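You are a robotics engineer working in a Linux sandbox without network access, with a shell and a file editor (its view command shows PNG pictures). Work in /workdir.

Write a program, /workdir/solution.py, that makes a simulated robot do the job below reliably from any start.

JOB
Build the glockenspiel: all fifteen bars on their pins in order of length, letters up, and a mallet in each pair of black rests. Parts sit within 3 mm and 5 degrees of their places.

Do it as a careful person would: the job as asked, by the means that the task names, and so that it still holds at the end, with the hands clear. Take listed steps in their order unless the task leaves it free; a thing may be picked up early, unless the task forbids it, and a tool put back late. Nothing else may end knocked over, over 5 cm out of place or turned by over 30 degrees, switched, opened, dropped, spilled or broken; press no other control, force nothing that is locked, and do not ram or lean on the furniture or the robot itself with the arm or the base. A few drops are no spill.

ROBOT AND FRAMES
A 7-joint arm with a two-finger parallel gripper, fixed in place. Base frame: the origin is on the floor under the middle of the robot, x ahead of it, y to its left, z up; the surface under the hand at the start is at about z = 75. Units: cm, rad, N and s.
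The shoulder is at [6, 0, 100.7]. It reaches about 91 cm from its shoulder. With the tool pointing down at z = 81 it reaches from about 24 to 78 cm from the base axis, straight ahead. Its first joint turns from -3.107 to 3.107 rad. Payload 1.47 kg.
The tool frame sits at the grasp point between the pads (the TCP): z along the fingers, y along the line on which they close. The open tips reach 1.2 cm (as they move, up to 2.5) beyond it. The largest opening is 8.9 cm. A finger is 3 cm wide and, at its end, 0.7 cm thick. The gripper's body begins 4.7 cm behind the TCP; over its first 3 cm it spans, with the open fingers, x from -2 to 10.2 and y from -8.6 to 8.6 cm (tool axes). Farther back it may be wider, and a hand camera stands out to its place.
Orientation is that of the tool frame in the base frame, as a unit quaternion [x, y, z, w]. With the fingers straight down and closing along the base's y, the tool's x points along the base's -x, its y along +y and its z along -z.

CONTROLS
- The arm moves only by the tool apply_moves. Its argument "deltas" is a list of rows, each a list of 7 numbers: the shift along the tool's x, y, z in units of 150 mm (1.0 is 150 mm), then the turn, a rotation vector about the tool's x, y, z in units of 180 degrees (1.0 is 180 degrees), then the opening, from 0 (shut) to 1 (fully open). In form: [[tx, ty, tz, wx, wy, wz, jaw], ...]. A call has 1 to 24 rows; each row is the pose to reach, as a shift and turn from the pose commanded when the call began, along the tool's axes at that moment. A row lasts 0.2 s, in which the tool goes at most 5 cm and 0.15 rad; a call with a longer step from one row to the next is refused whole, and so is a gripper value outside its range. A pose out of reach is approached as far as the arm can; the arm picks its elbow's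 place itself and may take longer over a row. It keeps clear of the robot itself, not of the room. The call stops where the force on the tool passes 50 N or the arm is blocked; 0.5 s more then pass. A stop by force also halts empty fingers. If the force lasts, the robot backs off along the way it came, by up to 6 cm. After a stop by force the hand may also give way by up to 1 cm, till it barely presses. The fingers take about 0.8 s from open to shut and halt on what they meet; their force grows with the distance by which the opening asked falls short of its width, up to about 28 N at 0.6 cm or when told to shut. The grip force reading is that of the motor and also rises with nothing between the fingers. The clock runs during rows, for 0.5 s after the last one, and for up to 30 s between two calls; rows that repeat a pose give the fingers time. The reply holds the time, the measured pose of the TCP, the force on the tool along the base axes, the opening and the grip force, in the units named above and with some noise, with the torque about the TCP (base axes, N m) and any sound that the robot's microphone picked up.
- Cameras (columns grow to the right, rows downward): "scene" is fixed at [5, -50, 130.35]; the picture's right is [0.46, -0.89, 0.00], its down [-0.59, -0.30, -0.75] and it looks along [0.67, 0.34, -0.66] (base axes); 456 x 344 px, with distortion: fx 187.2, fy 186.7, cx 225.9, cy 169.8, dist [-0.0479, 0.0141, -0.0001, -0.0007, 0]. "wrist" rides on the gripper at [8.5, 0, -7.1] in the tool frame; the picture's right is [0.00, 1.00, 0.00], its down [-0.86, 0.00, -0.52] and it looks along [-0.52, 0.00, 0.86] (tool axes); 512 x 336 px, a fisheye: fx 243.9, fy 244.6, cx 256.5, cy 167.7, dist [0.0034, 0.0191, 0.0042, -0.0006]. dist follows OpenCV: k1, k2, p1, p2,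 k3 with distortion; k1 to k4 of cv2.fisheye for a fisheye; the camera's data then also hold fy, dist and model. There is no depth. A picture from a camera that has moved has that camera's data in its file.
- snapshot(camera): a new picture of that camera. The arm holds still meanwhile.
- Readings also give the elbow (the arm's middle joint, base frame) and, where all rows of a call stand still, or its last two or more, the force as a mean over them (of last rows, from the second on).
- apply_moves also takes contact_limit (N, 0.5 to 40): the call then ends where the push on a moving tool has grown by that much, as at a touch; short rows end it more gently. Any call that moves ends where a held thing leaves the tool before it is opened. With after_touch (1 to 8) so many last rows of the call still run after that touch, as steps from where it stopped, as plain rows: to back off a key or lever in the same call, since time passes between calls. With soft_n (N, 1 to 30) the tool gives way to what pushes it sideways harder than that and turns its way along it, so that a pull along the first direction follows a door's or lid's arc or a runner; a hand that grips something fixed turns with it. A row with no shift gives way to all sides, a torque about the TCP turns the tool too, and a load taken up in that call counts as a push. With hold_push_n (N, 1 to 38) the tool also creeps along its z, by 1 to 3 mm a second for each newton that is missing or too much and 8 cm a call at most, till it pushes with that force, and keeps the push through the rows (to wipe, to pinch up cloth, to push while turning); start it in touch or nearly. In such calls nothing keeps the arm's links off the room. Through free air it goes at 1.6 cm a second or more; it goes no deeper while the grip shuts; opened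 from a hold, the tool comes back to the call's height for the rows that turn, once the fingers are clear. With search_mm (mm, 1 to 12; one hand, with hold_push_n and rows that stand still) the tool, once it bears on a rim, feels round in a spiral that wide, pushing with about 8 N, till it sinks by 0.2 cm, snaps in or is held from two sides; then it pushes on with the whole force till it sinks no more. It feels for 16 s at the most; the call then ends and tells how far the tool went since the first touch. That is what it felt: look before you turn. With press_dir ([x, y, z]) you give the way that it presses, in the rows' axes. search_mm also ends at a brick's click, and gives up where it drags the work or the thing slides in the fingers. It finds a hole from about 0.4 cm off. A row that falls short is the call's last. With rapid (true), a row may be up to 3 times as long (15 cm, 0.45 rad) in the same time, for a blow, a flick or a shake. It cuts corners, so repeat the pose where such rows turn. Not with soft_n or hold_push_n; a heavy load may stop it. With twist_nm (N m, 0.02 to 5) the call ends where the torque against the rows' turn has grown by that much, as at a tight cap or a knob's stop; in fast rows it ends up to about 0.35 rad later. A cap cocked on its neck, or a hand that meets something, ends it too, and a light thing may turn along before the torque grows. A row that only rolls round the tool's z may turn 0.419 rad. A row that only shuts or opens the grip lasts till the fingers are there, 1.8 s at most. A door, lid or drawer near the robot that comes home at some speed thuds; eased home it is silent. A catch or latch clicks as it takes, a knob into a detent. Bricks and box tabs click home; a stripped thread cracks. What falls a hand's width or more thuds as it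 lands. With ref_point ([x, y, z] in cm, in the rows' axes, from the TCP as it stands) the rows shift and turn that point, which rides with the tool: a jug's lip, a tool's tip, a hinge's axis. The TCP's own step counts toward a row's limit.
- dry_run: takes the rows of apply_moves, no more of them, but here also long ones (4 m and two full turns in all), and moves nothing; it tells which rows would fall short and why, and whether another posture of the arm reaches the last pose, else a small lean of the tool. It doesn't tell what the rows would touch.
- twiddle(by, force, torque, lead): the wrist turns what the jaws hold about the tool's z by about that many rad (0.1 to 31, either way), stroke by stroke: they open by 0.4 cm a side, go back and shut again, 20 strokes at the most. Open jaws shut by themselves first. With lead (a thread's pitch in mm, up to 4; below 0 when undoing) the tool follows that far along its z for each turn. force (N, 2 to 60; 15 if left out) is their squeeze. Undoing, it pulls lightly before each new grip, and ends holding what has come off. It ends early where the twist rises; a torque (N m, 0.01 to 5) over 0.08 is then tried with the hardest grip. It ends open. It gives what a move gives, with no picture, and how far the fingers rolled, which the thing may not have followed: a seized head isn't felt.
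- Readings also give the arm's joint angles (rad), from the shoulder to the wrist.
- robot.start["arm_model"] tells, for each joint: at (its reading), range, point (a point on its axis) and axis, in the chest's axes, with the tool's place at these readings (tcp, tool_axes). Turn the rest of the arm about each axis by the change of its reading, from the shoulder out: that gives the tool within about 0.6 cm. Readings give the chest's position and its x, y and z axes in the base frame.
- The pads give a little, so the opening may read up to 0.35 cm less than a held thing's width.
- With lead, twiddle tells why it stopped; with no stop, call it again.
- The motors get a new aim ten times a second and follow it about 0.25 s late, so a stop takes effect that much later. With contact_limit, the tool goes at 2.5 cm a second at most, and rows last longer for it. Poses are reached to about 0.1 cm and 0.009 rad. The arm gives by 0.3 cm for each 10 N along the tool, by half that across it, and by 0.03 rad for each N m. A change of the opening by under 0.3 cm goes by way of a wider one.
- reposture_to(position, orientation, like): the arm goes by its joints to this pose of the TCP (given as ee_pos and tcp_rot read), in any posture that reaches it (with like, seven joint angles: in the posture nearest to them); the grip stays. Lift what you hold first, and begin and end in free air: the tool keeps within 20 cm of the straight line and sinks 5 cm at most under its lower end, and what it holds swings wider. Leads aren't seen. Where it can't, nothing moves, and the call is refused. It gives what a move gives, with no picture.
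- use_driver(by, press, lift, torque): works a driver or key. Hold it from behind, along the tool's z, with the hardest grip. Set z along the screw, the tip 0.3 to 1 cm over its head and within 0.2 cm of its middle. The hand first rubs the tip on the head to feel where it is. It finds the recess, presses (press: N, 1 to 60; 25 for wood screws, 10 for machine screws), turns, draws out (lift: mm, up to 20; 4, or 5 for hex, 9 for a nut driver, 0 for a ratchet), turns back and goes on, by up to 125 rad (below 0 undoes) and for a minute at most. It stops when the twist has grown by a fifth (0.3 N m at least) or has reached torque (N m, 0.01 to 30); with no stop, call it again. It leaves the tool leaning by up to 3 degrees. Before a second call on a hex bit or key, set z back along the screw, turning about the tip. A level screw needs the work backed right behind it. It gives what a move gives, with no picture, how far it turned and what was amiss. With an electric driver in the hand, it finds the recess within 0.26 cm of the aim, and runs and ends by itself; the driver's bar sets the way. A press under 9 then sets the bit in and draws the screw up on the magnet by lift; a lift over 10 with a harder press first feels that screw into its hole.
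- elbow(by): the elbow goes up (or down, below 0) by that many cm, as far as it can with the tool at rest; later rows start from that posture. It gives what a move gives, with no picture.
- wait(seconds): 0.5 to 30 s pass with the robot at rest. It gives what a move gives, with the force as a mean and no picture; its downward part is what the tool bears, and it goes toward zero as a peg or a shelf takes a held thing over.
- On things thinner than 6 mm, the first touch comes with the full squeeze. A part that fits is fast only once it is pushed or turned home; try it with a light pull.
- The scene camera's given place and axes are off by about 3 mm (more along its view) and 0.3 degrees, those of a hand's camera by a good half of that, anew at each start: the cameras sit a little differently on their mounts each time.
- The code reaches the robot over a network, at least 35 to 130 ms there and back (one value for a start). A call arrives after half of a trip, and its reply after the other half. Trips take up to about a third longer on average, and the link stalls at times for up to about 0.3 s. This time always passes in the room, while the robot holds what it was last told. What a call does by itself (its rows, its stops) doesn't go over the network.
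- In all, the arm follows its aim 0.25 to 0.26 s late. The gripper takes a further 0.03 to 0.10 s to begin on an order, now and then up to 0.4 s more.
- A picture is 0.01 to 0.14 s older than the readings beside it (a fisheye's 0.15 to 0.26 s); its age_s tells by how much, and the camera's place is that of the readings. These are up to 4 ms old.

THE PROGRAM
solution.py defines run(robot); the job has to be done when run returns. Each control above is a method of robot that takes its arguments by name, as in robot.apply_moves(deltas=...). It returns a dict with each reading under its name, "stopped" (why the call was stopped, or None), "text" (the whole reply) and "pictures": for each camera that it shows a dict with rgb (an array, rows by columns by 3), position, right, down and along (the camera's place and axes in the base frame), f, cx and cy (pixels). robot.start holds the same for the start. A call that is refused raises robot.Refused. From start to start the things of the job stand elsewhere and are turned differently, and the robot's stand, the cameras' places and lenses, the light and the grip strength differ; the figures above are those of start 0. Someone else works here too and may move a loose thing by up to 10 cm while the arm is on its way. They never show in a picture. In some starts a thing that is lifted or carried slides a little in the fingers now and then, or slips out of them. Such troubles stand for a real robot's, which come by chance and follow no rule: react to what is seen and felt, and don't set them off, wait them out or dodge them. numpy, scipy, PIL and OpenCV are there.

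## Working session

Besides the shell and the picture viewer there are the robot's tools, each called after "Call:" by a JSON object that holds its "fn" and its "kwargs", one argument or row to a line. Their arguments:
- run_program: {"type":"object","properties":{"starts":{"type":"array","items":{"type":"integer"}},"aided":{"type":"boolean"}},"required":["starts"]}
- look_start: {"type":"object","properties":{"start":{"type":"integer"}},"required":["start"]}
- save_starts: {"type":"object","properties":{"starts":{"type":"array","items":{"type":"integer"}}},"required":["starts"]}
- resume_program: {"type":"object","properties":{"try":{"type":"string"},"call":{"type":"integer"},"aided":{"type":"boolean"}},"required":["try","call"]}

Start 0 reads:
t: 0.0
ee_pos: [38.39, -5.99, 108.34]
tcp_rot: [0.0, 1.0, 0.0, 0.0]
force: [1.1, -0.1, 0.9]
torque: [0.01, 0.01, -0.03]
opening: 8.88
finger_force: 0.0
joint angles: [-1.742, -1.124, 0.806, 2.098, 0.757, 1.899, 2.119]
elbow: [13.96, 23.71, 116.64]
chest position: [0.01, -0.01, 100.68]
chest axes: [[1.0, -0.0002, 0.0], [0.0002, 1.0, 0.0], [0.0, 0.0, 1.0]]
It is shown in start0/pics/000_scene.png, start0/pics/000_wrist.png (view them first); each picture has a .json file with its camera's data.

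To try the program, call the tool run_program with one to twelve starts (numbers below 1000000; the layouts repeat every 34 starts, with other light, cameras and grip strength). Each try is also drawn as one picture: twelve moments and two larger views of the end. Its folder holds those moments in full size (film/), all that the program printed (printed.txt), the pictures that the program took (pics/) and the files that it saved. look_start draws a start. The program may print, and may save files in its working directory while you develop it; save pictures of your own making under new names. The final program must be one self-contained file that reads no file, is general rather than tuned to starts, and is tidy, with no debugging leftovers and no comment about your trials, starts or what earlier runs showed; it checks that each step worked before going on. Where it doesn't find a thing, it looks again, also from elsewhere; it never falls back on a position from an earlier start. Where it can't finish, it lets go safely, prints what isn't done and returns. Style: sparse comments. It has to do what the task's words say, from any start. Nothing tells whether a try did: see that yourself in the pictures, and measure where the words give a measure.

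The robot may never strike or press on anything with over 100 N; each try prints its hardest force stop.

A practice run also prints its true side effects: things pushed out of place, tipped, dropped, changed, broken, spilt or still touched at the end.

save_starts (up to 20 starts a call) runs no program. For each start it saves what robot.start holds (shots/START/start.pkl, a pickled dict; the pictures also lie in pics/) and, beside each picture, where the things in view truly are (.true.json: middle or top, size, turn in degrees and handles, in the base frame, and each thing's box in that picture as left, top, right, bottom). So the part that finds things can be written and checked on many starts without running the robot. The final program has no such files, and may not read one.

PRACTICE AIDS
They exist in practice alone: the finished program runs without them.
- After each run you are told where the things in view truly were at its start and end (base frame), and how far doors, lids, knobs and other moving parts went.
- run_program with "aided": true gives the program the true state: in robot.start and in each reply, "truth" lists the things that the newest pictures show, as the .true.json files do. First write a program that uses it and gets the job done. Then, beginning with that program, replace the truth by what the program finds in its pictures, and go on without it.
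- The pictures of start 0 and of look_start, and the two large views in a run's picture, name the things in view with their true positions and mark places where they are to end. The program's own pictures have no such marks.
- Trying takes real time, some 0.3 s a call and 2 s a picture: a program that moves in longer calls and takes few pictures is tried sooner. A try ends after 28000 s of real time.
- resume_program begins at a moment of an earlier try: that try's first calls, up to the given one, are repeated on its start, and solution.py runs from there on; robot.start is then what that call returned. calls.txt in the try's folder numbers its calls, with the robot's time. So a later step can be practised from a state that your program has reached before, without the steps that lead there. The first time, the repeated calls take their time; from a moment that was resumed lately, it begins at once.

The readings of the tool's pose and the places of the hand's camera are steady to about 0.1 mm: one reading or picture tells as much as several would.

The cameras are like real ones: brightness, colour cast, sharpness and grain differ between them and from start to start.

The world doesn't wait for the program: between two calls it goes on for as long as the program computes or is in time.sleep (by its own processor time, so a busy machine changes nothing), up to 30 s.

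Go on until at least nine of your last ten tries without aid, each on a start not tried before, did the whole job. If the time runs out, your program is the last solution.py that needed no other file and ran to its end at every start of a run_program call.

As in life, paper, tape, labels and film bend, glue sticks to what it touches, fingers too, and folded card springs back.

```bash
cd /workdir; ls -laR . | head -50; cat start0/pics/*.json; nproc; free -g; python3 -c "import cv2, scipy, numpy, sys; print(cv2.__version__, scipy.__version__, numpy.__version__, sys.version)"
```

```text
.:
total 16
drwxr-xr-x  4 agent agent 4096 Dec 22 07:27 .
drwxr-xr-x 22 root  root  4096 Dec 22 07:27 ..
drwxr-xr-x  2 agent agent 4096 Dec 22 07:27 pics
drwxr-xr-x  3 agent agent 4096 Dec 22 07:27 start0

./pics:
total 8
drwxr-xr-x 2 agent agent 4096 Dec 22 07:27 .
drwxr-xr-x 4 agent agent 4096 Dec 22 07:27 ..

./start0:
total 12
drwxr-xr-x 3 agent agent 4096 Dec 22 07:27 .
drwxr-xr-x 4 agent agent 4096 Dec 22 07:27 ..
drwxr-xr-x 2 agent agent 4096 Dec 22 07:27 pics

./start0/pics:
total 520
drwxr-xr-x 2 agent agent   4096 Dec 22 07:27 .
drwxr-xr-x 3 agent agent   4096 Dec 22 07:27 ..
-rw-r--r-- 1 agent agent    274 Jan  1  1970 000_scene.json
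-rw-r--r-- 1 agent agent 259024 Jan  1  1970 000_scene.png
-rw-r--r-- 1 agent agent    266 Jan  1  1970 000_wrist.json
-rw-r--r-- 1 agent agent 253149 Jan  1  1970 000_wrist.png
{"position": [5.0, -50.0, 130.35], "right": [0.4566, -0.8897, 0.0], "down": [-0.5906, -0.3031, -0.7479], "along": [0.6654, 0.3414, -0.6638], "f": 187.2, "cx": 225.9, "cy": 169.8, "fy": 186.7, "dist": [-0.0479, 0.0141, -0.0001, -0.0007, 0], "model": "radial", "age_s": 0.114}{"position": [29.94, -6.04, 115.41], "right": [-0.0001, 1.0, 0.0002], "down": [0.8553, 0.0, 0.5182], "along": [0.5182, 0.0002, -0.8553], "f": 243.9, "cx": 256.5, "cy": 167.7, "fy": 244.6, "dist": [0.0034, 0.0191, 0.0042, -0.0006], "model": "fisheye", "age_s": 0.206}2
               total        used        free      shared  buff/cache   available
Mem:               3           0           3           0           0           3
Swap:              0           0           0
4.12.0 1.16.1 2.3.5 3.13.15 (main, Aug  5 2026, 12:25:43) [GCC 15.3.0]
```

View /workdir/start0/pics/000_scene.png

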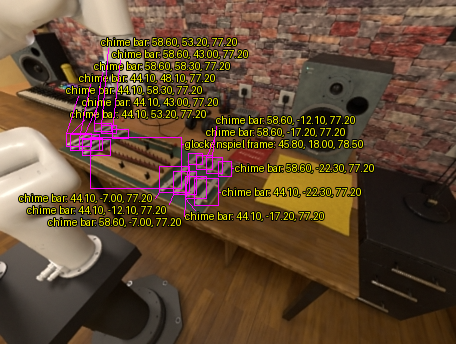

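View /workdir/start0/pics/000_wrist.png

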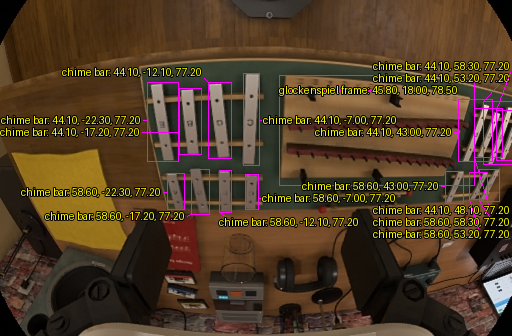

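Call:
{"fn": "save_starts", "kwargs": {
  "starts": [0,1,2,3,4,5,6,7,8,9,10,11,12,13,14,15,16,17,18,19]
}}

```text
shots/0: start.pkl, pics/000_scene.true.json, pics/000_wrist.true.json
shots/1: start.pkl, pics/000_scene.true.json, pics/000_wrist.true.json
shots/2: start.pkl, pics/000_scene.true.json, pics/000_wrist.true.json
shots/3: start.pkl, pics/000_scene.true.json, pics/000_wrist.true.json
shots/4: start.pkl, pics/000_scene.true.json, pics/000_wrist.true.json
shots/5: start.pkl, pics/000_scene.true.json, pics/000_wrist.true.json
shots/6: start.pkl, pics/000_scene.true.json, pics/000_wrist.true.json
shots/7: start.pkl, pics/000_scene.true.json, pics/000_wrist.true.json
shots/8: start.pkl, pics/000_scene.true.json, pics/000_wrist.true.json
shots/9: start.pkl, pics/000_scene.true.json, pics/000_wrist.true.json
shots/10: start.pkl, pics/000_scene.true.json, pics/000_wrist.true.json
shots/11: start.pkl, pics/000_scene.true.json, pics/000_wrist.true.json
shots/12: start.pkl, pics/000_scene.true.json, pics/000_wrist.true.json
shots/13: start.pkl, pics/000_scene.true.json, pics/000_wrist.true.json
shots/14: start.pkl, pics/000_scene.true.json, pics/000_wrist.true.json
shots/15: start.pkl, pics/000_scene.true.json, pics/000_wrist.true.json
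shots/16: start.pkl, pics/000_scene.true.json, pics/000_wrist.true.json
shots/17: start.pkl, pics/000_scene.true.json, pics/000_wrist.true.json
shots/18: start.pkl, pics/000_scene.true.json, pics/000_wrist.true.json
shots/19: start.pkl, pics/000_scene.true.json, pics/000_wrist.true.json
```

Call:
{"fn": "look_start", "kwargs": {
  "start": 1
}}

```text
t: 0.0
ee_pos: [44.18, 28.68, 106.74]
tcp_rot: [0.0, 1.0, 0.0, 0.0]
force: [-0.5, 0.0, -0.1]
torque: [-0.02, 0.0, -0.03]
opening: 8.89
finger_force: 0.1
joint angles: [0.634, -0.007, 0.01, 1.759, 0.0, 1.388, -2.498]
elbow: [10.0, 3.28, 130.09]
chest position: [-0.0, -0.0, 100.71]
chest axes: [[1.0, 0.0004, 0.0], [-0.0004, 1.0, 0.0], [0.0, 0.0, 1.0]]
pictures: runs/002_start1/pics/000_scene.png, runs/002_start1/pics/000_wrist.png
```

```bash
cd /workdir; ls -R shots/0 runs; cat shots/0/pics/000_wrist.true.json; echo; cat shots/0/pics/000_scene.true.json; python3 -c "
import pickle
d=pickle.load(open('shots/0/start.pkl','rb'))
for k,v in d.items():
    if k=='pictures':
        for c,p in v.items(): print(c,{a:(b if a!='rgb' else b.shape) for a,b in p.items()})
    else: print(k,v)
"
```

```text
runs:
002_start1

runs/002_start1:
pics

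runs/002_start1/pics:
000_scene.json
000_scene.png
000_wrist.json
000_wrist.png

shots/0:
pics
start.pkl

shots/0/pics:
000_scene.json
000_scene.png
000_scene.true.json
000_wrist.json
000_wrist.png
000_wrist.true.json
{"time_s": 0.0, "things": [{"name": "glockenspiel frame", "centre": [45.8, 18.0, 78.5], "size": [39.0, 19.0, 5.4], "yaw": -90.0, "tilt": 0, "foot_top_z": [75.8, 81.2], "box": [279, 75, 474, 185]}, {"name": "chime bar", "centre": [44.1, -7.0, 77.2], "size": [2.0, 16.0, 0.5], "yaw": -93.0, "tilt": 0, "foot_top_z": [77.0, 77.5], "box": [243, 73, 259, 165]}, {"name": "chime bar", "centre": [44.1, 53.2, 77.2], "size": [2.0, 15.1, 0.5], "yaw": -88.0, "tilt": 0, "foot_top_z": [77.0, 77.5], "box": [483, 101, 516, 164]}, {"name": "chime bar", "centre": [44.1, -22.3, 77.2], "size": [2.0, 14.3, 0.5], "yaw": -90.0, "tilt": 0, "foot_top_z": [77.0, 77.5], "box": [147, 82, 178, 161]}, {"name": "chime bar", "centre": [44.1, 43.0, 77.2], "size": [2.0, 13.8, 0.5], "yaw": -92.0, "tilt": 0, "foot_top_z": [77.0, 77.5], "box": [458, 99, 492, 161]}, {"name": "chime bar", "centre": [44.1, -12.1, 77.2], "size": [2.0, 13.1, 0.5], "yaw": -87.0, "tilt": 0, "foot_top_z": [77.0, 77.5], "box": [208, 82, 231, 158]}, {"name": "chime bar", "centre": [44.1, 58.3, 77.2], "size": [2.0, 12.3, 0.5], "yaw": -89.0, "tilt": 0, "foot_top_z": [77.0, 77.5], "box": [496, 110, 524, 160]}, {"name": "chime bar", "centre": [44.1, -17.2, 77.2], "size": [2.0, 11.6, 0.5], "yaw": -91.0, "tilt": 0, "foot_top_z": [77.0, 77.5], "box": [179, 88, 201, 154]}, {"name": "chime bar", "centre": [44.1, 48.1, 77.2], "size": [2.0, 11.3, 0.5], "yaw": -93.0, "tilt": 0, "foot_top_z": [77.0, 77.5], "box": [474, 108, 502, 157]}, {"name": "chime bar", "centre": [58.6, -17.2, 77.2], "size": [2.0, 10.7, 0.5], "yaw": -88.0, "tilt":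 0, "foot_top_z": [77.0, 77.5], "box": [191, 169, 209, 214]}, {"name": "chime bar", "centre": [58.6, 58.3, 77.2], "size": [2.0, 10.1, 0.5], "yaw": -90.0, "tilt": 0, "foot_top_z": [77.0, 77.5], "box": [479, 169, 499, 201]}, {"name": "chime bar", "centre": [58.6, -12.1, 77.2], "size": [2.0, 9.8, 0.5], "yaw": -92.0, "tilt": 0, "foot_top_z": [77.0, 77.5], "box": [219, 170, 231, 212]}, {"name": "chime bar", "centre": [58.6, 43.0, 77.2], "size": [2.0, 9.2, 0.5], "yaw": -87.0, "tilt": 0, "foot_top_z": [77.0, 77.5], "box": [445, 171, 463, 203]}, {"name": "chime bar", "centre": [58.6, -22.3, 77.2], "size": [2.0, 8.7, 0.5], "yaw": -89.0, "tilt": 0, "foot_top_z": [77.0, 77.5], "box": [167, 173, 184, 209]}, {"name": "chime bar", "centre": [58.6, 53.2, 77.2], "size": [2.0, 8.2, 0.5], "yaw": -91.0, "tilt": 0, "foot_top_z": [77.0, 77.5], "box": [469, 172, 487, 199]}, {"name": "chime bar", "centre": [58.6, -7.0, 77.2], "size": [2.0, 8.0, 0.5], "yaw": -93.0, "tilt": 0, "foot_top_z": [77.0, 77.5], "box": [245, 174, 258, 209]}]}
{"time_s": 0.0, "things": [{"name": "glockenspiel frame", "centre": [45.8, 18.0, 78.5], "size": [39.0, 19.0, 5.4], "yaw": -90.0, "tilt": 0, "foot_top_z": [75.8, 81.2], "box": [90, 137, 181, 188]}, {"name": "chime bar", "centre": [44.1, -7.0, 77.2], "size": [2.0, 16.0, 0.5], "yaw": -93.0, "tilt": 0, "foot_top_z": [77.0, 77.5], "box": [159, 166, 189, 192]}, {"name": "chime bar", "centre": [44.1, 53.2, 77.2], "size": [2.0, 15.1, 0.5], "yaw": -88.0, "tilt": 0, "foot_top_z": [77.0, 77.5], "box": [70, 134, 99, 150]}, {"name": "chime bar", "centre": [44.1, -22.3, 77.2], "size": [2.0, 14.3, 0.5], "yaw": -90.0, "tilt": 0, "foot_top_z": [77.0, 77.5], "box": [194, 178, 218, 205]}, {"name": "chime bar", "centre": [44.1, 43.0, 77.2], "size": [2.0, 13.8, 0.5], "yaw": -92.0, "tilt":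 0, "foot_top_z": [77.0, 77.5], "box": [82, 139, 110, 155]}, {"name": "chime bar", "centre": [44.1, -12.1, 77.2], "size": [2.0, 13.1, 0.5], "yaw": -87.0, "tilt": 0, "foot_top_z": [77.0, 77.5], "box": [173, 171, 196, 194]}, {"name": "chime bar", "centre": [44.1, 58.3, 77.2], "size": [2.0, 12.3, 0.5], "yaw": -89.0, "tilt": 0, "foot_top_z": [77.0, 77.5], "box": [66, 133, 91, 146]}, {"name": "chime bar", "centre": [44.1, -17.2, 77.2], "size": [2.0, 11.6, 0.5], "yaw": -91.0, "tilt": 0, "foot_top_z": [77.0, 77.5], "box": [185, 176, 206, 198]}, {"name": "chime bar", "centre": [44.1, 48.1, 77.2], "size": [2.0, 11.3, 0.5], "yaw": -93.0, "tilt": 0, "foot_top_z": [77.0, 77.5], "box": [79, 138, 102, 150]}, {"name": "chime bar", "centre": [58.6, -17.2, 77.2], "size": [2.0, 10.7, 0.5], "yaw": -88.0, "tilt": 0, "foot_top_z": [77.0, 77.5], "box": [206, 157, 222, 173]}, {"name": "chime bar", "centre": [58.6, 58.3, 77.2], "size": [2.0, 10.1, 0.5], "yaw": -90.0, "tilt": 0, "foot_top_z": [77.0, 77.5], "box": [94, 123, 111, 131]}, {"name": "chime bar", "centre": [58.6, -12.1, 77.2], "size": [2.0, 9.8, 0.5], "yaw": -92.0, "tilt": 0, "foot_top_z": [77.0, 77.5], "box": [196, 155, 212, 169]}, {"name": "chime bar", "centre": [58.6, 43.0, 77.2], "size": [2.0, 9.2, 0.5], "yaw": -87.0, "tilt": 0, "foot_top_z": [77.0, 77.5], "box": [112, 129, 128, 138]}, {"name": "chime bar", "centre": [58.6, -22.3, 77.2], "size": [2.0, 8.7, 0.5], "yaw": -89.0, "tilt": 0, "foot_top_z": [77.0, 77.5], "box": [218, 161, 231, 176]}, {"name": "chime bar", "centre": [58.6, 53.2, 77.2], "size": [2.0, 8.2, 0.5], "yaw": -91.0, "tilt": 0, "foot_top_z": [77.0, 77.5], "box": [101, 125, 116, 133]}, {"name": "chime bar", "centre": [58.6, -7.0, 77.2], "size": [2.0, 8.0, 0.5], "yaw": -93.0, "tilt": 0, "foot_top_z": [77.0, 77.5], "box":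 [188, 153, 202, 164]}]}stopped None
text t: 0.0
ee_pos: [38.39, -5.99, 108.34]
tcp_rot: [0.0, 1.0, 0.0, 0.0]
force: [1.1, -0.1, 0.9]
torque: [0.01, 0.01, -0.03]
opening: 8.88
finger_force: 0.0
joint angles: [-1.742, -1.124, 0.806, 2.098, 0.757, 1.899, 2.119]
elbow: [13.96, 23.71, 116.64]
chest position: [0.01, -0.01, 100.68]
chest axes: [[1.0, -0.0002, 0.0], [0.0002, 1.0, 0.0], [0.0, 0.0, 1.0]]
t 0.0
ee_pos [38.39, -5.99, 108.34]
tcp_rot [0.0, 1.0, 0.0, 0.0]
force [1.1, -0.1, 0.9]
torque [0.01, 0.01, -0.03]
opening 8.88
finger_force 0.0
joint angles [-1.742, -1.124, 0.806, 2.098, 0.757, 1.899, 2.119]
elbow [13.96, 23.71, 116.64]
chest position [0.01, -0.01, 100.68]
chest axes [[1.0, -0.0002, 0.0], [0.0002, 1.0, 0.0], [0.0, 0.0, 1.0]]
scene {'position': array([  5.  , -50.  , 130.35]), 'right': array([ 0.4566, -0.8897,  0.    ]), 'down': array([-0.5906, -0.3031, -0.7479]), 'along': array([ 0.6654,  0.3414, -0.6638]), 'f': 187.2, 'cx': 225.9, 'cy': 169.8, 'fy': 186.7, 'dist': array([-0.0479,  0.0141, -0.0001, -0.0007,  0.    ]), 'model': 'radial', 'age_s': 0.114, 'rgb': (344, 456, 3)}
wrist {'position': array([ 29.94,  -6.04, 115.41]), 'right': array([-1.e-04,  1.e+00,  2.e-04]), 'down': array([0.8553, 0.    , 0.5182]), 'along': array([ 5.182e-01,  2.000e-04, -8.553e-01]), 'f': 243.9, 'cx': 256.5, 'cy': 167.7, 'fy': 244.6, 'dist': array([ 0.0034,  0.0191,  0.0042, -0.0006]), 'model': 'fisheye', 'age_s': 0.206, 'rgb': (336, 512, 3)}
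arm_model {'at': [-1.74114, -1.12417, 0.80547, 2.09841, 0.75765, 1.89839, 2.11866], 'range': [[-3.05433, 3.05433], [-2.02458, 2.05949], [-3.05433, 3.05433], [-0.05236, 3.15905], [-3.05433, 3.05433], [-1.65806, 3.10669], [-3.05433, 3.05433]], 'point': [[6.0, 0.0, 0.0], [6.0, 0.0, 0.0], [10.48, 26.04, 12.66], [13.95, 23.85, 15.94], [34.44, 0.5, 32.31], [34.44, 0.5, 32.31], [38.4, -5.99, 22.61]], 'axis': [[0.0, 0.0, 1.0], [0.9855, -0.1696, 0.0], [0.153, 0.8888, 0.432], [0.7355, 0.1895, -0.6504], [0.4932, -0.808, 0.3223], [0.8535, 0.5211, 0.0001], [0.0003, -0.0004, -1.0]], 'slides': [False, False, False, False, False, False, False], 'tcp': [38.41, -5.99, 7.63], 'tool_axes': [[-1.0, -0.0003, -0.0003], [-0.0003, 1.0, -0.0004], [0.0003, -0.0004, -1.0]]}
```

View /workdir/runs/002_start1/pics/000_wrist.png

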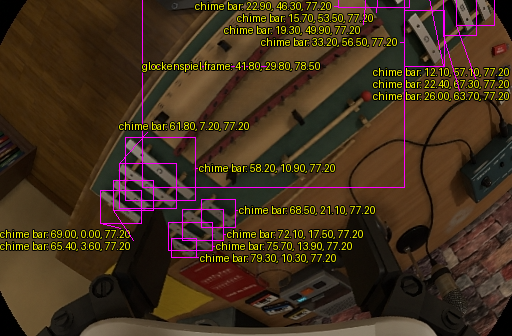

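```bash
cd /workdir; mkdir -p v; python3 -c "
import pickle,cv2,numpy as np,json
for s in range(20):
    d=pickle.load(open(f'shots/{s}/start.pkl','rb'))
    for c in ['wrist','scene']:
        im=d['pictures'][c]['rgb'][:,:,::-1]
        cv2.imwrite(f'v/{s}_{c}.png',cv2.resize(im,None,fx=3,fy=3,interpolation=cv2.INTER_CUBIC))
    T={}
    for c in ['wrist','scene']:
        for t in json.load(open(f'shots/{s}/pics/000_{c}.true.json'))['things']:
            T[(t['name'],tuple(t['centre']))]=t
    print(s,d['ee_pos'],d['tcp_rot'],d['pictures']['scene']['position'],len(T),[(t['name'],t['centre'],t['yaw'],t['size']) for t in T.values() if t['name']!='chime bar'])
"
```

```text
0 [38.39, -5.99, 108.34] [0.0, 1.0, 0.0, 0.0] [  5.   -50.   130.35] 16 [('glockenspiel frame', [45.8, 18.0, 78.5], -90.0, [39.0, 19.0, 5.4])]
1 [44.18, 28.68, 106.74] [0.0, 1.0, 0.0, 0.0] [ 22.    65.   130.35] 16 [('glockenspiel frame', [41.8, 29.8, 78.5], -45.0, [39.0, 19.0, 5.4])]
2 [52.85, 7.2, 101.94] [0.001, 1.0, 0.0, 0.0] [ 22.   -50.   130.35] 16 [('glockenspiel frame', [35.8, 33.0, 78.5], -90.0, [39.0, 19.0, 5.4])]
3 [30.14, 30.8, 102.34] [0.0, 1.0, 0.0, 0.0] [ 40.   -65.   146.35] 16 [('glockenspiel frame', [35.8, 33.0, 78.5], -90.0, [39.0, 19.0, 5.4])]
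4 [36.4, 39.07, 108.28] [0.0, 1.0, 0.0, 0.0] [ 22.   -65.   130.35] 16 [('glockenspiel frame', [35.8, 18.0, 78.5], -90.0, [39.0, 19.0, 5.4])]
5 [53.39, -0.95, 103.23] [0.0, 1.0, 0.0, 0.001] [ 22.    50.   146.35] 16 [('glockenspiel frame', [35.8, 23.0, 78.5], -90.0, [39.0, 19.0, 5.4])]
6 [44.6, 15.87, 101.32] [0.0, 1.0, 0.0, 0.0] [ 22.   -65.   130.35] 16 [('glockenspiel frame', [35.8, 28.0, 78.5], -90.0, [39.0, 19.0, 5.4])]
7 [24.66, 33.81, 110.47] [0.0, 1.0, 0.0, 0.0] [  5.   -50.   130.35] 16 [('glockenspiel frame', [35.8, 28.0, 78.5], -90.0, [39.0, 19.0, 5.4])]
8 [21.31, 34.7, 106.82] [0.0, 1.0, 0.0, 0.0] [ 40.   -65.   146.35] 16 [('glockenspiel frame', [45.8, 18.0, 78.5], -90.0, [39.0, 19.0, 5.4])]
9 [40.75, 8.0, 110.74] [0.0, 1.0, 0.0, 0.0] [  5.   -65.   130.35] 16 [('glockenspiel frame', [34.5, 15.8, 78.5], 93.0, [39.0, 19.0, 5.4])]
10 [24.84, 39.67, 109.42] [0.0, 1.0, 0.0, 0.0] [  5.   -65.   130.35] 16 [('glockenspiel frame', [35.8, 28.0, 78.5], -90.0, [39.0, 19.0, 5.4])]
11 [44.16, 13.82, 100.18] [0.0, 1.0, 0.0, 0.0] [  5.    65.   130.35] 16 [('glockenspiel frame', [35.8, 28.0, 78.5], -90.0, [39.0, 19.0, 5.4])]
12 [43.97, 30.32, 102.88] [0.0, 1.0, 0.0, 0.0] [ 22.   -65.   130.35] 16 [('glockenspiel frame', [40.8, 18.0, 78.5], -90.0, [39.0, 19.0, 5.4])]
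13 [12.88, 37.35, 107.62] [0.0, 1.0, 0.0, 0.0] [ 40.   -65.   146.35] 16 [('glockenspiel frame', [35.8, 23.0, 78.5], -90.0, [39.0, 19.0, 5.4])]
14 [39.02, 3.38, 104.98] [0.0, 1.0, 0.0, 0.0] [ 40.    65.   146.35] 16 [('glockenspiel frame', [35.8, 23.0, 78.5], -90.0, [39.0, 19.0, 5.4])]
15 [35.34, 27.3, 109.73] [0.0, 1.0, 0.0, 0.0] [  5.    50.   130.35] 16 [('glockenspiel frame', [35.8, 28.0, 78.5], -90.0, [39.0, 19.0, 5.4])]
16 [39.85, 18.03, 109.97] [0.0, 1.0, 0.0, 0.0] [  5.    50.   130.35] 16 [('glockenspiel frame', [40.8, 28.0, 78.5], -90.0, [39.0, 19.0, 5.4])]
17 [43.26, 31.3, 104.69] [0.0, 1.0, 0.0, 0.0] [  5.    50.   130.35] 16 [('glockenspiel frame', [35.8, 33.0, 78.5], -90.0, [39.0, 19.0, 5.4])]
18 [36.23, 25.04, 109.71] [0.0, 1.0, 0.0, 0.0] [ 22.   -65.   130.35] 16 [('glockenspiel frame', [35.7, 27.9, 78.5], -90.0, [39.0, 19.0, 5.4])]
19 [38.81, 15.15, 105.43] [0.0, 1.0, 0.0, 0.0] [  5.    65.   130.35] 16 [('glockenspiel frame', [40.8, 28.0, 78.5], -90.0, [39.0, 19.0, 5.4])]
```

View /workdir/v/0_wrist.png

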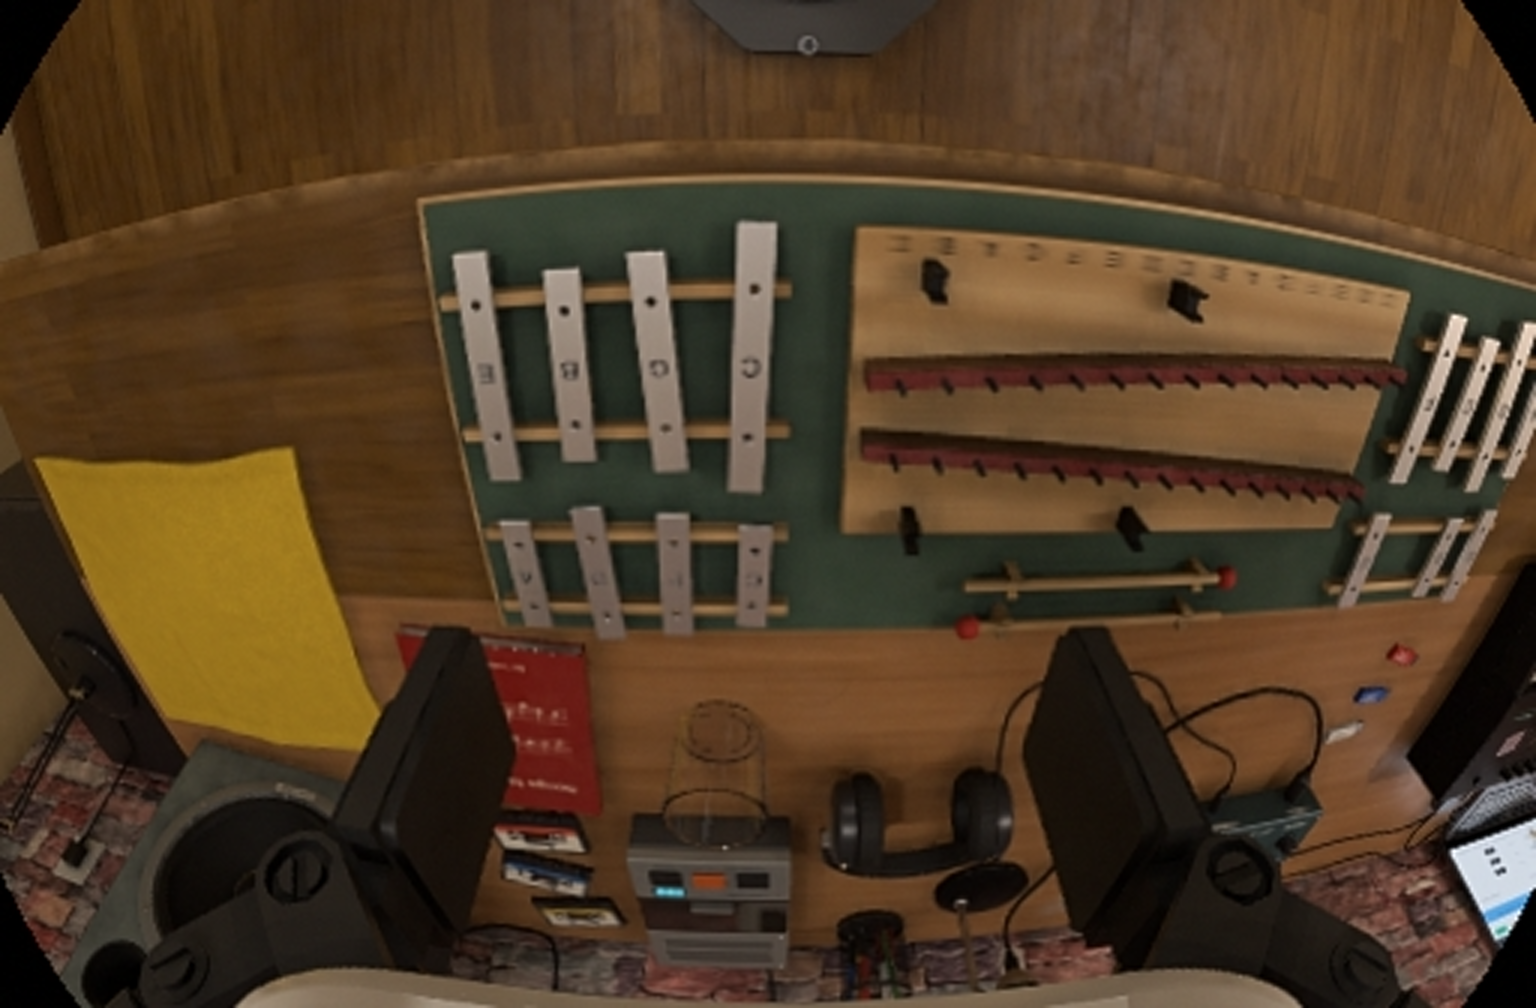

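View /workdir/v/0_scene.png

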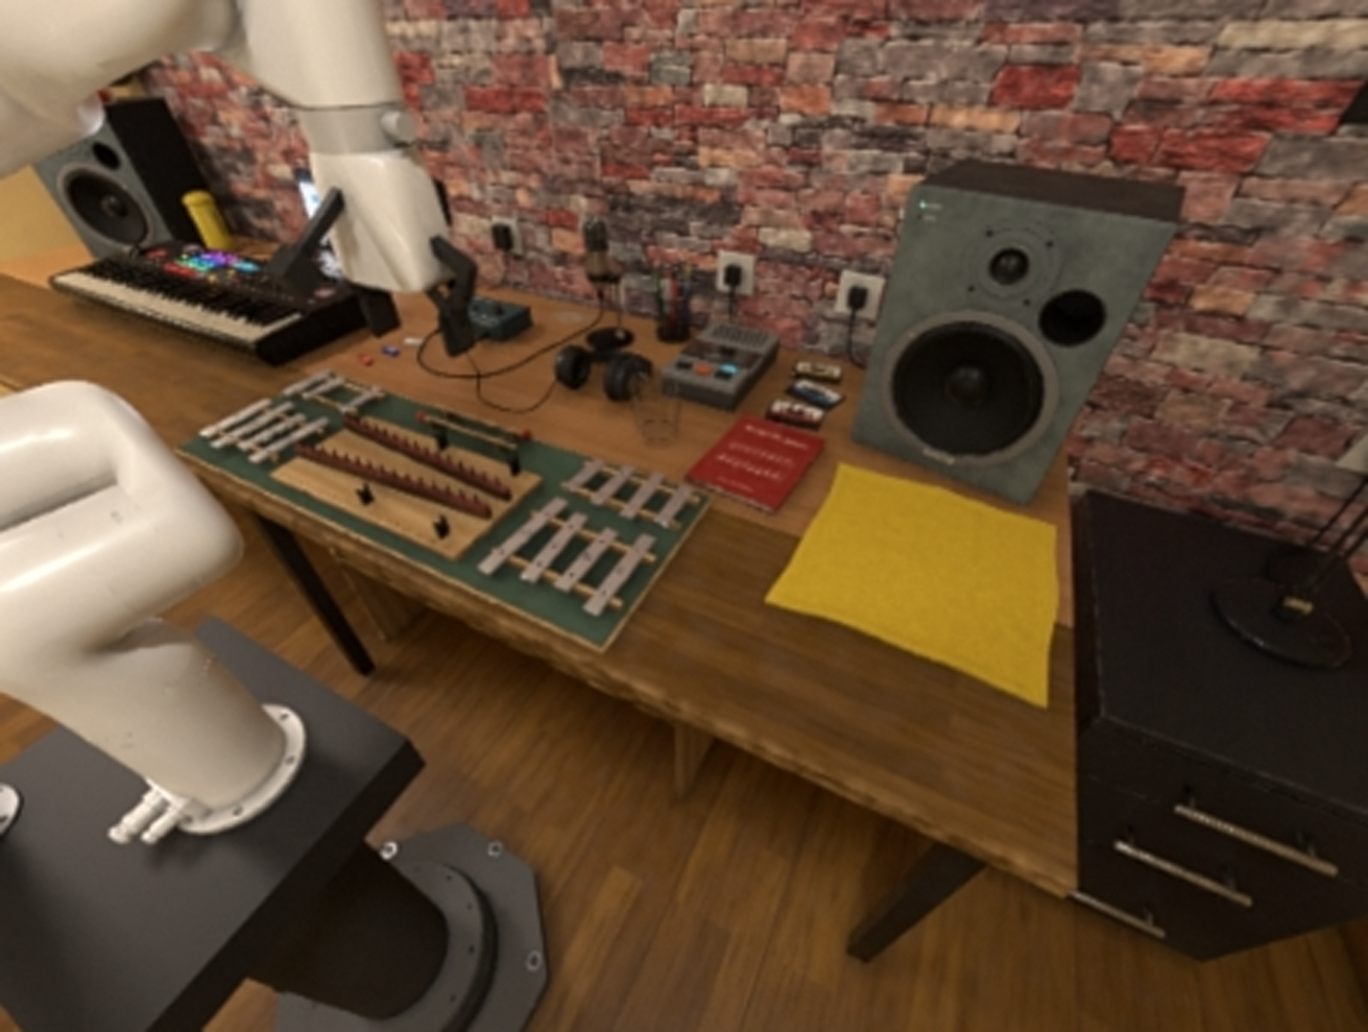

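Call:
{"fn": "save_starts", "kwargs": {
  "starts": [20,21,22,23,24,25,26,27,28,29,30,31,32,33]
}}

```text
shots/20: start.pkl, pics/000_scene.true.json, pics/000_wrist.true.json
shots/21: start.pkl, pics/000_scene.true.json, pics/000_wrist.true.json
shots/22: start.pkl, pics/000_scene.true.json, pics/000_wrist.true.json
shots/23: start.pkl, pics/000_scene.true.json, pics/000_wrist.true.json
shots/24: start.pkl, pics/000_scene.true.json, pics/000_wrist.true.json
shots/25: start.pkl, pics/000_scene.true.json, pics/000_wrist.true.json
shots/26: start.pkl, pics/000_scene.true.json, pics/000_wrist.true.json
shots/27: start.pkl, pics/000_scene.true.json, pics/000_wrist.true.json
shots/28: start.pkl, pics/000_scene.true.json, pics/000_wrist.true.json
shots/29: start.pkl, pics/000_scene.true.json, pics/000_wrist.true.json
shots/30: start.pkl, pics/000_scene.true.json, pics/000_wrist.true.json
shots/31: start.pkl, pics/000_scene.true.json, pics/000_wrist.true.json
shots/32: start.pkl, pics/000_scene.true.json, pics/000_wrist.true.json
shots/33: start.pkl, pics/000_scene.true.json, pics/000_wrist.true.json
```

```bash
cd /workdir; python3 -c "
import pickle,cv2,numpy as np,json
ims=[]
for s in range(34):
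    d=pickle.load(open(f'shots/{s}/start.pkl','rb'))
    im=d['pictures']['wrist']['rgb'][:,:,::-1].copy()
    cv2.putText(im,str(s),(10,30),0,1,(0,255,255),2)
    ims.append(im)
    T={}
    for c in ['wrist','scene']:
        for t in json.load(open(f'shots/{s}/pics/000_{c}.true.json'))['things']:
            T[(t['name'],tuple(t['centre']))]=t
    print(s,d['ee_pos'],d['pictures']['scene']['position'],len(T),[(t['name'],t['centre'],t['yaw'],t['size']) for t in T.values() if t['name']!='chime bar'])
ims+= [ims[0]*0]*2
for k in range(3):
    g=ims[k*12:k*12+12]
    cv2.imwrite(f'v/grid{k}.png',np.vstack([np.hstack(g[i*3:i*3+3]) for i in range(4)]))
"
```

```text
0 [38.39, -5.99, 108.34] [  5.   -50.   130.35] 16 [('glockenspiel frame', [45.8, 18.0, 78.5], -90.0, [39.0, 19.0, 5.4])]
1 [44.18, 28.68, 106.74] [ 22.    65.   130.35] 16 [('glockenspiel frame', [41.8, 29.8, 78.5], -45.0, [39.0, 19.0, 5.4])]
2 [52.85, 7.2, 101.94] [ 22.   -50.   130.35] 16 [('glockenspiel frame', [35.8, 33.0, 78.5], -90.0, [39.0, 19.0, 5.4])]
3 [30.14, 30.8, 102.34] [ 40.   -65.   146.35] 16 [('glockenspiel frame', [35.8, 33.0, 78.5], -90.0, [39.0, 19.0, 5.4])]
4 [36.4, 39.07, 108.28] [ 22.   -65.   130.35] 16 [('glockenspiel frame', [35.8, 18.0, 78.5], -90.0, [39.0, 19.0, 5.4])]
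5 [53.39, -0.95, 103.23] [ 22.    50.   146.35] 16 [('glockenspiel frame', [35.8, 23.0, 78.5], -90.0, [39.0, 19.0, 5.4])]
6 [44.6, 15.87, 101.32] [ 22.   -65.   130.35] 16 [('glockenspiel frame', [35.8, 28.0, 78.5], -90.0, [39.0, 19.0, 5.4])]
7 [24.66, 33.81, 110.47] [  5.   -50.   130.35] 16 [('glockenspiel frame', [35.8, 28.0, 78.5], -90.0, [39.0, 19.0, 5.4])]
8 [21.31, 34.7, 106.82] [ 40.   -65.   146.35] 16 [('glockenspiel frame', [45.8, 18.0, 78.5], -90.0, [39.0, 19.0, 5.4])]
9 [40.75, 8.0, 110.74] [  5.   -65.   130.35] 16 [('glockenspiel frame', [34.5, 15.8, 78.5], 93.0, [39.0, 19.0, 5.4])]
10 [24.84, 39.67, 109.42] [  5.   -65.   130.35] 16 [('glockenspiel frame', [35.8, 28.0, 78.5], -90.0, [39.0, 19.0, 5.4])]
11 [44.16, 13.82, 100.18] [  5.    65.   130.35] 16 [('glockenspiel frame', [35.8, 28.0, 78.5], -90.0, [39.0, 19.0, 5.4])]
12 [43.97, 30.32, 102.88] [ 22.   -65.   130.35] 16 [('glockenspiel frame', [40.8, 18.0, 78.5], -90.0, [39.0, 19.0, 5.4])]
13 [12.88, 37.35, 107.62] [ 40.   -65.   146.35] 16 [('glockenspiel frame', [35.8, 23.0, 78.5], -90.0, [39.0, 19.0, 5.4])]
14 [39.02, 3.38, 104.98] [ 40.    65.   146.35] 16 [('glockenspiel frame', [35.8, 23.0, 78.5], -90.0, [39.0, 19.0, 5.4])]
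15 [35.34, 27.3, 109.73] [  5.    50.   130.35] 16 [('glockenspiel frame', [35.8, 28.0, 78.5], -90.0, [39.0, 19.0, 5.4])]
16 [39.85, 18.03, 109.97] [  5.    50.   130.35] 16 [('glockenspiel frame', [40.8, 28.0, 78.5], -90.0, [39.0, 19.0, 5.4])]
17 [43.26, 31.3, 104.69] [  5.    50.   130.35] 16 [('glockenspiel frame', [35.8, 33.0, 78.5], -90.0, [39.0, 19.0, 5.4])]
18 [36.23, 25.04, 109.71] [ 22.   -65.   130.35] 16 [('glockenspiel frame', [35.7, 27.9, 78.5], -90.0, [39.0, 19.0, 5.4])]
19 [38.81, 15.15, 105.43] [  5.    65.   130.35] 16 [('glockenspiel frame', [40.8, 28.0, 78.5], -90.0, [39.0, 19.0, 5.4])]
20 [44.76, 17.05, 106.22] [  5.   -65.   130.35] 16 [('glockenspiel frame', [35.8, 23.0, 78.5], -90.0, [39.0, 19.0, 5.4])]
21 [44.88, 17.27, 106.91] [  5.   -50.   130.35] 16 [('glockenspiel frame', [35.8, 28.0, 78.5], -90.0, [39.0, 19.0, 5.4])]
22 [17.84, 39.64, 111.05] [ 40.    65.   146.35] 16 [('glockenspiel frame', [40.8, 28.0, 78.5], -90.0, [39.0, 19.0, 5.4])]
23 [35.63, -1.35, 110.4] [  5.    50.   130.35] 16 [('glockenspiel frame', [35.8, 23.0, 78.5], -90.0, [39.0, 19.0, 5.4])]
24 [18.6, 44.83, 101.41] [ 40.   -65.   146.35] 16 [('glockenspiel frame', [35.8, 28.0, 78.5], -90.0, [39.0, 19.0, 5.4])]
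25 [2.0, 52.07, 110.12] [ 22.   -65.   130.35] 16 [('glockenspiel frame', [35.8, 28.0, 78.5], -90.0, [39.0, 19.0, 5.4])]
26 [10.24, 36.38, 109.67] [ 40.    65.   130.35] 16 [('glockenspiel frame', [35.8, 28.0, 78.5], -90.0, [39.0, 19.0, 5.4])]
27 [31.47, 39.75, 109.78] [  5.    65.   130.35] 16 [('glockenspiel frame', [35.8, 28.0, 78.5], -90.0, [39.0, 19.0, 5.4])]
28 [52.65, 0.66, 104.31] [  5.   -65.   130.35] 16 [('glockenspiel frame', [35.8, 28.0, 78.5], -90.0, [39.0, 19.0, 5.4])]
29 [38.02, 26.37, 107.97] [ 22.   -65.   146.35] 16 [('glockenspiel frame', [35.8, 28.0, 78.5], -90.0, [39.0, 19.0, 5.4])]
30 [39.15, 1.46, 106.0] [ 40.    65.   130.35] 16 [('glockenspiel frame', [35.8, 28.0, 78.5], -90.0, [39.0, 19.0, 5.4])]
31 [1.07, 46.0, 110.57] [ 22.    65.   146.35] 16 [('glockenspiel frame', [35.8, 28.0, 78.5], -90.0, [39.0, 19.0, 5.4])]
32 [38.89, 10.12, 105.29] [  5.   -50.   130.35] 16 [('glockenspiel frame', [35.8, 28.0, 78.5], -90.0, [39.0, 19.0, 5.4])]
33 [15.95, 32.9, 110.94] [ 40.   -65.   130.35] 16 [('glockenspiel frame', [35.8, 28.0, 78.5], -90.0, [39.0, 19.0, 5.4])]
```

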